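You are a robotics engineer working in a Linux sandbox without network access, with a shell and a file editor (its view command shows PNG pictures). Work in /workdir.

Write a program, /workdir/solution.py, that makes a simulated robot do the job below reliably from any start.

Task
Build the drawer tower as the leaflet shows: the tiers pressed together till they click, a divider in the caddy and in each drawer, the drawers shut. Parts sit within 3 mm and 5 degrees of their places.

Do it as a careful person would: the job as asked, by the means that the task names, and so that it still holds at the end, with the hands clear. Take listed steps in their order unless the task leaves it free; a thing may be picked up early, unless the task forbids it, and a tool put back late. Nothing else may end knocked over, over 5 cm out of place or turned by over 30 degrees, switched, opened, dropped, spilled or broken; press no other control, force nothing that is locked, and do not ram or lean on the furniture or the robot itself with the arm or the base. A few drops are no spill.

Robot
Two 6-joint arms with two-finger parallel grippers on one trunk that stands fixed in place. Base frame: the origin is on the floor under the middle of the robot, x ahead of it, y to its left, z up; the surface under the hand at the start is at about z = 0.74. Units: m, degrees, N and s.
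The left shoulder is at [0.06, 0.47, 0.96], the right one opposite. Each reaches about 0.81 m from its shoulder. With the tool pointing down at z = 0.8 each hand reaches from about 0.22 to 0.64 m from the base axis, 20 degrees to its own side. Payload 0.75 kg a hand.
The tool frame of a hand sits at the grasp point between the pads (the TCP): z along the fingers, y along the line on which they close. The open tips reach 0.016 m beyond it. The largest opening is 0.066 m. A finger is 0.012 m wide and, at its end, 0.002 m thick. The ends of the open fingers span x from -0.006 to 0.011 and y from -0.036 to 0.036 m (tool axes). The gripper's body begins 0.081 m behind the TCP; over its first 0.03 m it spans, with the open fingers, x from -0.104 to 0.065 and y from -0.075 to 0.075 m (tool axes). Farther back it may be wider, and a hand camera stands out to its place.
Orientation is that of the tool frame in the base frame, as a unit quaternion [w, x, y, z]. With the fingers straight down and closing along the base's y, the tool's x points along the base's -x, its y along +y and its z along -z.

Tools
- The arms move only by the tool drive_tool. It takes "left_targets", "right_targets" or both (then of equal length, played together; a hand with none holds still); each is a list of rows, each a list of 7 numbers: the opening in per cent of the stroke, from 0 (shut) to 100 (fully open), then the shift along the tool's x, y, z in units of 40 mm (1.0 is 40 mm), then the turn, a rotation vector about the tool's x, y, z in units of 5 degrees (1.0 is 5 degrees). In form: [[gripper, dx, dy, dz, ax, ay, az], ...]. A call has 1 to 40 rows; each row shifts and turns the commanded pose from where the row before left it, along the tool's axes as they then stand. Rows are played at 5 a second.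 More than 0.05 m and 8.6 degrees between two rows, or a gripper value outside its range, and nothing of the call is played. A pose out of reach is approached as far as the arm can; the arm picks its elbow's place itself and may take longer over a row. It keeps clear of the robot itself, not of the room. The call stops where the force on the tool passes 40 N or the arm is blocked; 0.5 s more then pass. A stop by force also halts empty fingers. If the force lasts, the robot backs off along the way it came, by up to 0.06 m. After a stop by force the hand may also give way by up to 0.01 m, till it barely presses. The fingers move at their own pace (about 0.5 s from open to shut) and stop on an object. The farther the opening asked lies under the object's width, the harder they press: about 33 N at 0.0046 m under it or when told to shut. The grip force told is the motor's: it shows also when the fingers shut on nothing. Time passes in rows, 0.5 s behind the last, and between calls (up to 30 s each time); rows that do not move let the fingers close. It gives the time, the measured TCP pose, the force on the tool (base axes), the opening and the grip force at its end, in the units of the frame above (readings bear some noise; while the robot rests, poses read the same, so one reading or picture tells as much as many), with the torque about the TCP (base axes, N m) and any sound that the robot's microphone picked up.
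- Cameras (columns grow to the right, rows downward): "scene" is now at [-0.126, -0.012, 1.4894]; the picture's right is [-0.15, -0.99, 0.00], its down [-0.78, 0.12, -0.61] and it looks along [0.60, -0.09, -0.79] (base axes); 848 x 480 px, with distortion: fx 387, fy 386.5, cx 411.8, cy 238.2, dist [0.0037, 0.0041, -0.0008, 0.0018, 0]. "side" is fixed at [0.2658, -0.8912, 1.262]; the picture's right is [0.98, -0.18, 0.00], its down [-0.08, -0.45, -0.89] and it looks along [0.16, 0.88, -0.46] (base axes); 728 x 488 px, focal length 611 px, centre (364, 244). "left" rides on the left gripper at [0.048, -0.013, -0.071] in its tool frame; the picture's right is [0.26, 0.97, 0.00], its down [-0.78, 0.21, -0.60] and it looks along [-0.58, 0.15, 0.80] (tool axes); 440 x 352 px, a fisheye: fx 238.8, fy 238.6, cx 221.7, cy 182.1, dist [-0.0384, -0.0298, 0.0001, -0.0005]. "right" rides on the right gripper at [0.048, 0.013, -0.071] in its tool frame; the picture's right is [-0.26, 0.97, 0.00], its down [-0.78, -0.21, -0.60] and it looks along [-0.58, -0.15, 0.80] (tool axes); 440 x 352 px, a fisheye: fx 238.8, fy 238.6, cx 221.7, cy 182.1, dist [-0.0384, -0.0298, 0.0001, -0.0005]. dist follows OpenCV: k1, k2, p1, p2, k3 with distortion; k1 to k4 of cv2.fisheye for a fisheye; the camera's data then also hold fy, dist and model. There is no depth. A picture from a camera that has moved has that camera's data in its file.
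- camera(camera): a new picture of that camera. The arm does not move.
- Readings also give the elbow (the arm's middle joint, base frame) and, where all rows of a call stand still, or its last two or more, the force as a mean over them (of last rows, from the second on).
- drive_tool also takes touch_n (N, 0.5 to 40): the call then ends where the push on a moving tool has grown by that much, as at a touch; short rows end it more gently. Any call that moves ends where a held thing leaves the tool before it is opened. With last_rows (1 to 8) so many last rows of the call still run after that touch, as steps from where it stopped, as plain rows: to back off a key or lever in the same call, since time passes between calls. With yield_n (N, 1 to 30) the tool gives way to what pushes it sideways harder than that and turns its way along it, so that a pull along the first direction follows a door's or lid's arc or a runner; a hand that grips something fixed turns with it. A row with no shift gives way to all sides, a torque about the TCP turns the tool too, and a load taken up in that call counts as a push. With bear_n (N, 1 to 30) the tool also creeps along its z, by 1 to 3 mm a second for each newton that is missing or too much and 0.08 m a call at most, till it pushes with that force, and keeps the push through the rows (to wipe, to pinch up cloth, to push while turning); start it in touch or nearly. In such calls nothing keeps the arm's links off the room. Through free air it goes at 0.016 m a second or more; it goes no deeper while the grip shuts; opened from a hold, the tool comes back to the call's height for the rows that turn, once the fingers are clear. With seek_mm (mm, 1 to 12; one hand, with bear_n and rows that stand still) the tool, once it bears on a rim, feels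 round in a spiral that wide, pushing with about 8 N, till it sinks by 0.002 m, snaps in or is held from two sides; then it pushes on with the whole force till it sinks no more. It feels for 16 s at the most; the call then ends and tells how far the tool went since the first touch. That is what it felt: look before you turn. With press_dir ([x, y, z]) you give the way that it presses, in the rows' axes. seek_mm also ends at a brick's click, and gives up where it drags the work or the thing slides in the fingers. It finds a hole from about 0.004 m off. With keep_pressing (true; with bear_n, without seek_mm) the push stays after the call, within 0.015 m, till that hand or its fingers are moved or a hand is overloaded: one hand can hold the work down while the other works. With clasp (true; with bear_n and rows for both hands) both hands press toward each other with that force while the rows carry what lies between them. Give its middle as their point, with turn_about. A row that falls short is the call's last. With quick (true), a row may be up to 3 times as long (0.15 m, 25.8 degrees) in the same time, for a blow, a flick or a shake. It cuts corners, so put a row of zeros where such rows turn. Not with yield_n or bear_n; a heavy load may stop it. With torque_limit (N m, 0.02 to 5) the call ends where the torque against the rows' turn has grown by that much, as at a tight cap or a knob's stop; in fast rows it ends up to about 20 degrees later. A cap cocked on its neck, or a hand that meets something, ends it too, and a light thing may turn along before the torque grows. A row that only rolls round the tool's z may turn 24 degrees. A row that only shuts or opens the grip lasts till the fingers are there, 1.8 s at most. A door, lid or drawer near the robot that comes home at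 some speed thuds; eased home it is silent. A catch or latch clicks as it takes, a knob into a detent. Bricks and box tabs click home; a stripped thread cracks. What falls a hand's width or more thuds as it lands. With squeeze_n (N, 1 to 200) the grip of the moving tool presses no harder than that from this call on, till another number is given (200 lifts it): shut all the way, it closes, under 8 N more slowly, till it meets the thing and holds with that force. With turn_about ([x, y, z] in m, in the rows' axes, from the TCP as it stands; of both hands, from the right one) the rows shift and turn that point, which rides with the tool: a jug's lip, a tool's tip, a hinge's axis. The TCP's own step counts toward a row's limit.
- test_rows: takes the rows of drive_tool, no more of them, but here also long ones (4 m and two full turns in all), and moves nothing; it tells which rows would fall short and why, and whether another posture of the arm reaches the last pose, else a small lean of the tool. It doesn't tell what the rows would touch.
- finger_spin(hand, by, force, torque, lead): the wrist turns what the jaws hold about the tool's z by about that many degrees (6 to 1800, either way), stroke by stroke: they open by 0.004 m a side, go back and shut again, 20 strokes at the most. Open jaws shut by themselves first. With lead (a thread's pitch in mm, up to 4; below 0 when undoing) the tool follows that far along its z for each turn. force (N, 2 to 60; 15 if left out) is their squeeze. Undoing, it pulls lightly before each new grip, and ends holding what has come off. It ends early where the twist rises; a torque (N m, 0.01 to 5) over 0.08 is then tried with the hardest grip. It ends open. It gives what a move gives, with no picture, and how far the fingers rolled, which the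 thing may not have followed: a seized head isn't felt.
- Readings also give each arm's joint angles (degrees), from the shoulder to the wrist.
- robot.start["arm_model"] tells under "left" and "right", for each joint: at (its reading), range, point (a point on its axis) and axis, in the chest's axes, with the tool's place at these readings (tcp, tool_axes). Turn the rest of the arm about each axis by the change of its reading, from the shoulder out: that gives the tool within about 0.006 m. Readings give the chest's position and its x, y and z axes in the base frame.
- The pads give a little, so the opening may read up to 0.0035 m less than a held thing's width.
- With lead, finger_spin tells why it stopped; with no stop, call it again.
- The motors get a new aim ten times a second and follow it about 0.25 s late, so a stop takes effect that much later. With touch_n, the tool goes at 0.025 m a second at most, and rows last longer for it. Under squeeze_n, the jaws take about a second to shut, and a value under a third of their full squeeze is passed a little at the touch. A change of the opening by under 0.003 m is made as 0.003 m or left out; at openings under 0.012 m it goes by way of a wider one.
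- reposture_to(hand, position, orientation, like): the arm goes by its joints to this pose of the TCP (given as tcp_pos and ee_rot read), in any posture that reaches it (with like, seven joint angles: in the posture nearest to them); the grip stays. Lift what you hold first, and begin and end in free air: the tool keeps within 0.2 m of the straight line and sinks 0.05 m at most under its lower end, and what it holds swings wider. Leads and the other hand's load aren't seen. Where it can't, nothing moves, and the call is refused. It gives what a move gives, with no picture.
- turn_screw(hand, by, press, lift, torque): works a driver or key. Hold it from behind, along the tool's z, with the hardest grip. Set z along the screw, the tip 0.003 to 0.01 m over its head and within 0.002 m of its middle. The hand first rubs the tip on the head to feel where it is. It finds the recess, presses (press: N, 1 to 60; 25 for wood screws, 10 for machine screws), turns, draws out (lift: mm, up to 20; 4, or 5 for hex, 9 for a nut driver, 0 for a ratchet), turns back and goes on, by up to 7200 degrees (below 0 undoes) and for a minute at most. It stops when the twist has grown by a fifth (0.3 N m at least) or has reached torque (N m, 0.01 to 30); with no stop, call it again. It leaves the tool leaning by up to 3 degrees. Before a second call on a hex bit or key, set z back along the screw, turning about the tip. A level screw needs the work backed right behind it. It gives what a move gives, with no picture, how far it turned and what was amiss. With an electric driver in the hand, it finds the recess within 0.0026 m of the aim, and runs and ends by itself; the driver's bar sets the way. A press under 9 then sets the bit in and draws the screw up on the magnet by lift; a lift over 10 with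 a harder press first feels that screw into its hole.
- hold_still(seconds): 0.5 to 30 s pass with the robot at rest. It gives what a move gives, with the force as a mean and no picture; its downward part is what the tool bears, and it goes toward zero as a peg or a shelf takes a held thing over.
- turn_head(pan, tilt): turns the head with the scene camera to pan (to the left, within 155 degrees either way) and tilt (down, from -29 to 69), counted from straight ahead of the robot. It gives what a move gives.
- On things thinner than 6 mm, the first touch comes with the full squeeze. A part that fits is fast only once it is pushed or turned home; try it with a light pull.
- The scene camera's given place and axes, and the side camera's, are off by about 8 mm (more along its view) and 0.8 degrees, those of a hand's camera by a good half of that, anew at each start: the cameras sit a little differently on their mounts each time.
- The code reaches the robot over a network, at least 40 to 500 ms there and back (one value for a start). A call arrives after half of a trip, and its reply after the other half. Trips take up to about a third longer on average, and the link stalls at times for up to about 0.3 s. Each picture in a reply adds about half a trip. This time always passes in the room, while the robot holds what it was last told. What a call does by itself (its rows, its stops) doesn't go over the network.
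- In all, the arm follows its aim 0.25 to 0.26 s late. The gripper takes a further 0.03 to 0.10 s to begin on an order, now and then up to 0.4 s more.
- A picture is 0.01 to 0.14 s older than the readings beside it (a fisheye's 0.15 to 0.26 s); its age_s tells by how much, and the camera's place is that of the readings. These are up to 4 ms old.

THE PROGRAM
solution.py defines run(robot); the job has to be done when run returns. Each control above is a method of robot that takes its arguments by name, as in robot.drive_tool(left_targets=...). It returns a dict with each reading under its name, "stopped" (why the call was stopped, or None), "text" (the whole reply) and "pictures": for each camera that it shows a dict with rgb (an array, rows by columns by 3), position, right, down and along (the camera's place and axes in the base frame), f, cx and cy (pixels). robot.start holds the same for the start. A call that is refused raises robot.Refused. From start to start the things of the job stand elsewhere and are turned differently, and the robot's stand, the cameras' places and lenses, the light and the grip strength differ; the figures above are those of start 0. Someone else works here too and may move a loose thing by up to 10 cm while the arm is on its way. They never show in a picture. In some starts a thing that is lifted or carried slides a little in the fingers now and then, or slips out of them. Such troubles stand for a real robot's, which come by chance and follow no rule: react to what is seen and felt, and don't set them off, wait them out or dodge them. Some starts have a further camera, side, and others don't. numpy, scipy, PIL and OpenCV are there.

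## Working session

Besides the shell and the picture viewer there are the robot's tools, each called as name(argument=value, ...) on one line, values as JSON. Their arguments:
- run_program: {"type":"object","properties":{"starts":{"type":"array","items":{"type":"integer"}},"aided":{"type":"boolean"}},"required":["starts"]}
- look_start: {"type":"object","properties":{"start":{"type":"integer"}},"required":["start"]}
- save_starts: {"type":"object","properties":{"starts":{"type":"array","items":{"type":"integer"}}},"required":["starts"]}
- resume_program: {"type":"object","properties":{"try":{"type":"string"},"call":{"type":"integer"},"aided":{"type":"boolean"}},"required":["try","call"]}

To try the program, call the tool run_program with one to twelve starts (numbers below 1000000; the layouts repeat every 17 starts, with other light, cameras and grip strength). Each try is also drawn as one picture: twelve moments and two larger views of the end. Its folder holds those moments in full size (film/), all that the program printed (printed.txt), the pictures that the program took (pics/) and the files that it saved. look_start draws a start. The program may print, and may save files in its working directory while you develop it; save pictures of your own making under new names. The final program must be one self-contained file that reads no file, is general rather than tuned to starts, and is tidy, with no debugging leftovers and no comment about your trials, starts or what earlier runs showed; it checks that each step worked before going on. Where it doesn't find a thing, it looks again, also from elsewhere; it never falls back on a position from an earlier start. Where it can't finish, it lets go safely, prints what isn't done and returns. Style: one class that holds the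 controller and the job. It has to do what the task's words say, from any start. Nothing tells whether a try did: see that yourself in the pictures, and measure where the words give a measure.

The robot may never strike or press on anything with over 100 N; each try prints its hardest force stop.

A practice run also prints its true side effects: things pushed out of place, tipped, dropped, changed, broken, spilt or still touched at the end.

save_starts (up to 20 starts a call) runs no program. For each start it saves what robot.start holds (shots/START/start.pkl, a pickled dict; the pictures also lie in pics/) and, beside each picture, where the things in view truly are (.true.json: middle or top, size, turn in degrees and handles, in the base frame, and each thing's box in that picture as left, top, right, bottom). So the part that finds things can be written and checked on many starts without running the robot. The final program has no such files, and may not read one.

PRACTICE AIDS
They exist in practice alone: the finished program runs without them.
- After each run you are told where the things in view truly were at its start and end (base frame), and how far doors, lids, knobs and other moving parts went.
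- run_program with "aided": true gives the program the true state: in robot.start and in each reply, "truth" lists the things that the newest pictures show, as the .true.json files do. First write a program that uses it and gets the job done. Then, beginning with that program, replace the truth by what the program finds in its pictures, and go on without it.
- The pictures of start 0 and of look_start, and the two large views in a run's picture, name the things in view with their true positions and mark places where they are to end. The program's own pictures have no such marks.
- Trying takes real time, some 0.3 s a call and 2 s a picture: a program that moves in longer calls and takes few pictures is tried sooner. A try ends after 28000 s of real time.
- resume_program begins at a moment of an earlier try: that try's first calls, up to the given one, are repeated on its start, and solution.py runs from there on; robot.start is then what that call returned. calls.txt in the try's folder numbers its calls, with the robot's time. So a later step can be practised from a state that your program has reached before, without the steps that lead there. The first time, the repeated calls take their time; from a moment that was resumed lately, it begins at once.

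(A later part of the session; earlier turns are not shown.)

View /workdir/runs/018_start2/film.png

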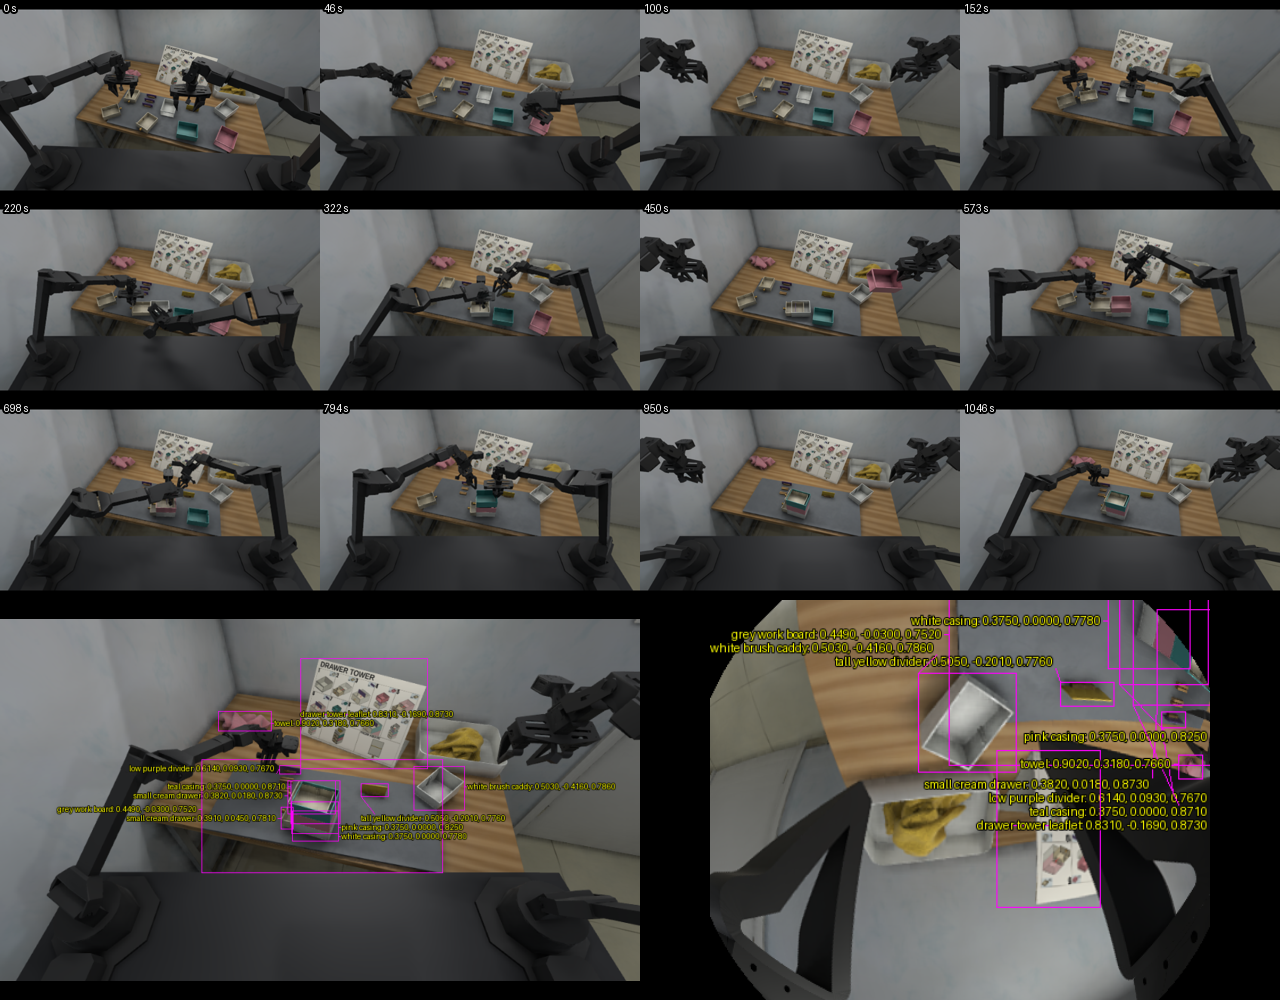

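```bash
cd /workdir; wc -l dev/src/*; cat dev/src/1_geometry.py
```

```text
  247 dev/src/1_geometry.py
  291 dev/src/2_vision.py
  369 dev/src/3_belief.py
  234 dev/src/4_motion.py
  206 dev/src/5_handling.py
  280 dev/src/6_job.py
 1627 total
"""Builds the drawer tower of the leaflet with two soft arms.

The head camera finds the parts and the hand cameras measure them by fitting their edges. A Kalman filter
joins these fits into one picture of the parts, the joints' offsets and the cameras' mounts. One arm brings a
part to its place while the other watches, and every step is looked at before the next one begins.

Poses are 4 x 4 matrices in metres, and small steps are (shift, rotation vector) in the axes of the thing moved.
"""
import itertools
import time
from types import SimpleNamespace as Record

import cv2
import numpy as np
from scipy.ndimage import grey_dilation
from scipy.spatial.distance import cdist
from scipy.spatial.transform import Rotation
from scipy.special import erf

MM, DEG = 0.001, np.pi / 180
HANDS = ('left', 'right')
OTHER = {'left': 'right', 'right': 'left'}


# ---------------------------------------------------------------- poses

def pose(R=np.eye(3), p=(0, 0, 0)):
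    T = np.eye(4)
    T[:3, :3], T[:3, 3] = R, p
    return T


def shift(x=0, y=0, z=0):
    return pose(p=(x, y, z))


def turn(axis, angle):
    """A turn about the x, y or z axis, in radians."""
    i, j = {'x': (1, 2), 'y': (2, 0), 'z': (0, 1)}[axis]
    T = np.eye(4)
    T[i, i] = T[j, j] = np.cos(angle)
    T[j, i], T[i, j] = np.sin(angle), -np.sin(angle)
    return T


def inv(T):
    return pose(T[:3, :3].T, -T[:3, :3].T @ T[:3, 3])


def apply(T, points):
    return np.asarray(points) @ T[:3, :3].T + T[:3, 3]


def unit(v):
    return v / (np.linalg.norm(v, axis=-1, keepdims=True) + 1e-12)


def nudge(T, step):
    return T @ pose(cv2.Rodrigues(np.array(step[3:], float))[0], step[:3])


def gap(A, B):
    """The step that nudges A onto B."""
    D = inv(A) @ B
    return np.r_[D[:3, 3], Rotation.from_matrix(D[:3, :3]).as_rotvec()]


def adjoint(T):
    """Carries a small step from the axes of T to those in which T is given."""
    R, (x, y, z) = T[:3, :3], T[:3, 3]
    return np.block([[R, np.array([[0, -z, y], [z, 0, -x], [-y, x, 0]]) @ R], [np.zeros((3, 3)), R]])


def spread(mm, degrees):
    """Six amounts for a step, from one or three numbers each for the shift and the turn."""
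    return np.r_[np.ones(3) * mm * MM, np.ones(3) * degrees * DEG]


def heading(T):
    return np.arctan2(T[1, 0], T[0, 0])


def lattice(low, high, pitch):
    """Points about a pitch apart that fill a rectangle in the plane z = 0."""
    return np.array(list(itertools.product(*(np.linspace(a, b, int((b - a) / pitch) + 2) for a, b in zip(low, high)), [0])))


# ---------------------------------------------------------------- the robot

SHOULDER = {'left': np.array([0.06, 0.47, 0.96]), 'right': np.array([0.06, -0.47, 0.96])}
JOINT_SIGNS = {'left': np.array([-1, 1, 1, -1, 1, -1]), 'right': np.ones(6)}
LINKS = (('z', shift()), ('y', shift(0.06, 0, 0.3) @ turn('y', -np.pi / 2)), ('y', shift(0.3)),
         ('x', shift()), ('y', shift()), ('x', shift(0.1997) @ turn('y', np.pi / 2)))
LOWEST, HIGHEST = np.array([[-120, -80, 27, -150, 14, -170], [120, 66, 160, 150, 118, 170]]) * DEG
SAG = np.array([0, -0.33, 0.15, 0, -0.12, 0]) * DEG           # a joint's aim less its angle, without friction
SLACK = np.array([0.08, 0.72, 0.28, 0.21, 0.19, 0.18]) * DEG  # how far friction keeps a joint behind its aim
STIFFNESS = np.array([45, 280, 240, 10, 40, 10])              # N m for each radian between aim and angle
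OFFSET = np.array([1, 1, 1, 2.2, 2.2, 2.2]) * DEG             # lasting error of a joint's reading
WANDER = np.array([0.2, 0.3, 0.3, 0.35, 0.35, 0.35]) * DEG    # the part of that error that changes with posture
STROKE = 66 * MM
TIP = np.array([4.5, 0, 15]) * MM
DOWN = turn('y', np.pi)


def chain(hand, q):
    """The tool's pose at the joint angles q, and each joint's place and axis."""
    T, places, axes = pose(p=SHOULDER[hand]), [], []
    for angle, (axis, link) in zip(q, LINKS):
        places.append(T[:3, 3])
        axes.append(T[:3, 'xyz'.index(axis)])
        T = T @ turn(axis, angle) @ link
    return T, np.array(places), np.array(axes)


def joints(hand, T):
    """The joint angles that put the tool at T; beyond its reach the arm comes out stretched."""
    upper, bend = np.hypot(0.3, 0.06), np.arctan2(0.06, 0.3)
    w = (T @ inv(LINKS[5][1]))[:3, 3] - SHOULDER[hand]
    elbow = np.arccos(np.clip((w @ w - upper**2 - 0.3**2) / (2 * upper * 0.3), -1, 1))
    waist = np.arctan2(w[1], w[0])
    lift = np.arctan2(np.hypot(*w[:2]), w[2]) - np.arctan2(0.3 * np.sin(elbow), upper + 0.3 * np.cos(elbow)) - bend
    M = inv(turn('z', waist) @ turn('y', lift + elbow + bend - np.pi / 2)) @ T @ turn('y', -np.pi / 2)
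    return np.array([waist, lift, elbow + bend, np.arctan2(M[1, 0], -M[2, 0]),
                     np.arccos(np.clip(M[0, 0], -1, 1)), np.arctan2(M[0, 1], M[0, 2])])


def leeway(q):
    """How far the posture is from the nearest limit of a joint."""
    return np.minimum(q - LOWEST, HIGHEST - q).min()


def finger_edge(back, front, outer):
    """A point on an edge of the finger on the +y side, so many mm back from its tip, with the jaws shut."""
    x = 9.2 + 0.223 * back if front else -0.185 * back
    return np.array([x, outer * min(2.5 + 0.375 * back, 32), 15 - back]) * MM


FINGER = np.array([finger_edge(back, *edge) for back in (*range(0, 48, 6), *range(48, 97, 12))
                   for edge in itertools.product((0, 1), repeat=2)])
PALM = np.array([(x, y, z, 5) for x in (-25, 0, 25) for y in range(-72, 73, 24) for z in (-84, -110)]
                + [(x, y, -100, 20) for x in (-86, -60, -35) for y in (-15, 15)]
                + [(48, y, z, 18) for y in (-13, 13) for z in (-82, -100)]
                + [(x, 0, z, 40) for x in (-75, -35, 0) for z in (-130, -165)] + [(0, 0, -200, 45)]) * MM


def hand_spheres(opening):
    """Spheres (centre and radius) that stand for a hand, in its tool's axes."""
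    finger = np.c_[FINGER + [0, opening / 2, 0], np.zeros(len(FINGER))]
    return np.vstack([finger, finger * [1, -1, 1, 1], PALM])


def arm_spheres(places):
    shoulder, elbow, wrist = places[1:4]
    return np.c_[np.vstack([np.linspace(shoulder, elbow, 6), np.linspace(elbow, wrist, 7)]), np.full(13, 0.05)]


# ---------------------------------------------------------------- the parts

FACES = np.array([[0, 1, 3, 2], [4, 6, 7, 5], [0, 4, 5, 1], [2, 3, 7, 6], [0, 2, 6, 4], [1, 5, 7, 3]])
EDGES = [(*sorted(set(FACES[f]) & set(FACES[g])), f, g) for f in range(6) for g in range(f) if f // 2 != g // 2]


def block(x0, x1, y0, y1, z0, z1, z1_back=None):
    """The corners of a block given in mm; its top may slope up to the back."""
    corners = np.array(list(itertools.product(sorted((x0, x1)), (y0, y1), (z0, z1))), float)
    if z1_back is not None:
        corners[[3, 7], 2] = z1_back
    return corners * MM


def make_shape(blocks, plain=(), step=3 * MM):
    """A union of blocks with points along its edges; plain blocks hide what is behind them but give no edges."""
    corners = np.array([*blocks, *plain])
    quads = corners[:, FACES]
    normal = unit(np.cross(quads[:, :, 2] - quads[:, :, 0], quads[:, :, 3] - quads[:, :, 1]))
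    offset = (normal * quads[:, :, 0]).sum(-1)
    rows = []
    for k, (a, b, f, g) in itertools.product(range(len(blocks)), EDGES):
        length = np.linalg.norm(corners[k, b] - corners[k, a])
        n = int(length / step + 0.3) if length > 1.5 * step else 0
        rows += [(k, a, b, f, g, (i + 0.5) / n) for i in range(n)]
    rows = np.array(rows)
    k, a, b, f, g = rows[:, :5].astype(int).T
    along = corners[k, b] - corners[k, a]
    points, nf, ng = corners[k, a] + along * rows[:, 5:], normal[k, f], normal[k, g]
    past_f, past_g, across = ((np.einsum('kfi,ni->nkf', normal, points + 0.2 * MM * d) < offset + 1e-7).all(2).any(1)
                              for d in (nf - ng, ng - nf, nf + ng))
    concave = across & (past_f != past_g)
    keep = concave | ~(past_f | past_g | across)
    sides = np.stack([np.where(past_f[:, None], -nf, nf), np.where(past_g[:, None], -ng, ng)], 1)
    return Record(normal=normal, offset=offset, low=corners.min(1), high=corners.max(1), step=step,
                  points=points[keep], along=unit(along)[keep], sides=sides[keep], concave=concave[keep],
                  edge=(k * 64 + a * 8 + b)[keep], plate=len(corners) == 1)


def hides(shape, eye, points):
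    """Tells for each point whether the shape stands between it and the eye."""
    rate = ((points - eye) @ shape.normal.reshape(-1, 3).T).reshape(len(points), *shape.offset.shape)
    t = (shape.offset - shape.normal @ eye - 0.05 * MM) / np.where(abs(rate) < 1e-12, 1e-12, rate)
    enter, leave = np.where(rate <= -1e-12, t, 0).max(2), np.where(rate > -1e-12, t, 1).min(2)
    return (enter < np.minimum(leave, 1)).any(1)


def ribs(inside, y, top):
    return [block(s * inside, s * (inside - 4.5), y + a, y + a + 2.4, 2.5, top) for s in (-1, 1) for a in (-4.55, 2.15)]


def make_kind(blocks, extras, colour, walls):
    """A kind of part. Walls are (x, y, height of the rim in mm, heading of the wall in degrees) of good grips."""
    fine, coarse = make_shape(blocks, extras), make_shape([*blocks, *extras], step=7 * MM)
    low, high = fine.low.min(0), fine.high.max(0)
    return Record(fine=fine, coarse=coarse, low=low, high=high, colour=colour, walls=walls)


# Each part has its origin in the middle of its seat, with -y to its front and z up.
TIER, PLUG, FLOOR, HALF_DEPTH = 46 * MM, 5 * MM, 2.5 * MM, 58 * MM
SEAT = [block(-46, 46, -58, 58, 0, 2.5), block(-42.8, 42.8, -54.8, 54.8, -5, 0)]
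CASING = SEAT + [block(-46, -43.5, -58, 58, 2.5, 46), block(43.5, 46, -58, 58, 2.5, 46),
                 block(-43.5, 43.5, 55.5, 58, 2.5, 46), block(-43.5, 43.5, -58, -55, 40, 46)]
CADDY = SEAT + [block(-46, -43.5, -58, 58, 2.5, 36, 62), block(43.5, 46, -58, 58, 2.5, 36, 62),
                block(-43.5, 43.5, 55.5, 58, 2.5, 61.4, 62), block(-43.5, 43.5, -58, -55.5, 2.5, 36, 36.6)]
DRAWER = [block(-42, 42, -58, 53, 0, 2.5), block(-42, -40, -58, 53, 2.5, 34), block(40, 42, -58, 53, 2.5, 34),
          block(-40, 40, 51, 53, 2.5, 34), block(-45, 45, -60.4, -58, 0, 40)]
KNOB = [block(-5.5, 5.5, -76.5, -68, 14.5, 25.5), block(-3, 3, -68, -60.4, 17, 23)]
CASING_WALLS = [(0, 56.75, 46, 0)] + [(x, y, 46, 90) for x in (-44.75, 44.75) for y in (0, -20, 20)]

# Colours are ranges of (log brightness, log red/green, log blue/green) against the grey of the board.
WHITE = ((0.18, 9), (-0.05, 0.09), (-0.09, 0.05))
KINDS = {
    'white casing': make_kind(CASING, [], WHITE, CASING_WALLS),
    'pink casing': make_kind(CASING, [], ((-0.5, 9), (0.28, 9), (-0.08, 0.2)), CASING_WALLS),
    'teal casing': make_kind(CASING, [], ((-9, 9), (-9, -0.18), (-0.2, 0.2)), CASING_WALLS),
    'caddy': make_kind(CADDY, ribs(43.5, 8, 42.5), WHITE,
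                       [(0, 56.75, 62, 0), (0, -56.75, 36, 0)]
                       + [(x, y, 49 + 0.224 * y, 90) for x in (-44.75, 44.75) for y in (-18, 32)]),
    'drawer': make_kind(DRAWER, ribs(40, 1, 30.5) + KNOB, ((0.08, 9), (0.03, 0.17), (-0.26, -0.09)),
                        [(x, -59.2, 40, 0) for x in (-21, 21)] + [(0, 52, 34, 0)]
                        + [(x, y, 34, 90) for x in (-41, 41) for y in (-22, 24)]),
    'shut drawer': make_kind(DRAWER[-1:], DRAWER[:-1] + ribs(40, 1, 30.5) + KNOB, None, []),
    'purple divider': make_kind([block(-38.5, 38.5, -1.5, 1.5, 0, 29)], [], ((-9, 0), (0.08, 9), (0.17, 9)),
                                [(x, 0, 29, 0) for x in (0, -10, 10)]),
    'yellow divider': make_kind([block(-42.5, 42.5, -1.5, 1.5, 0, 46)], [], ((-9, 9), (0, 0.3), (-9, -0.58)),
                                [(x, 0, 46, 0) for x in (0, -10, 10)]),
    'holder': make_kind([block(-25.5, 25.5, -9.5, 9.5, 2, 12)], [block(-44, 44, -3, 3, 0, 1.9)], None, []),
}
BOARD = np.array([0.37, 0.165])
BOARD_TOP, BOARD_THICKNESS = 0.753, 13 * MM
```

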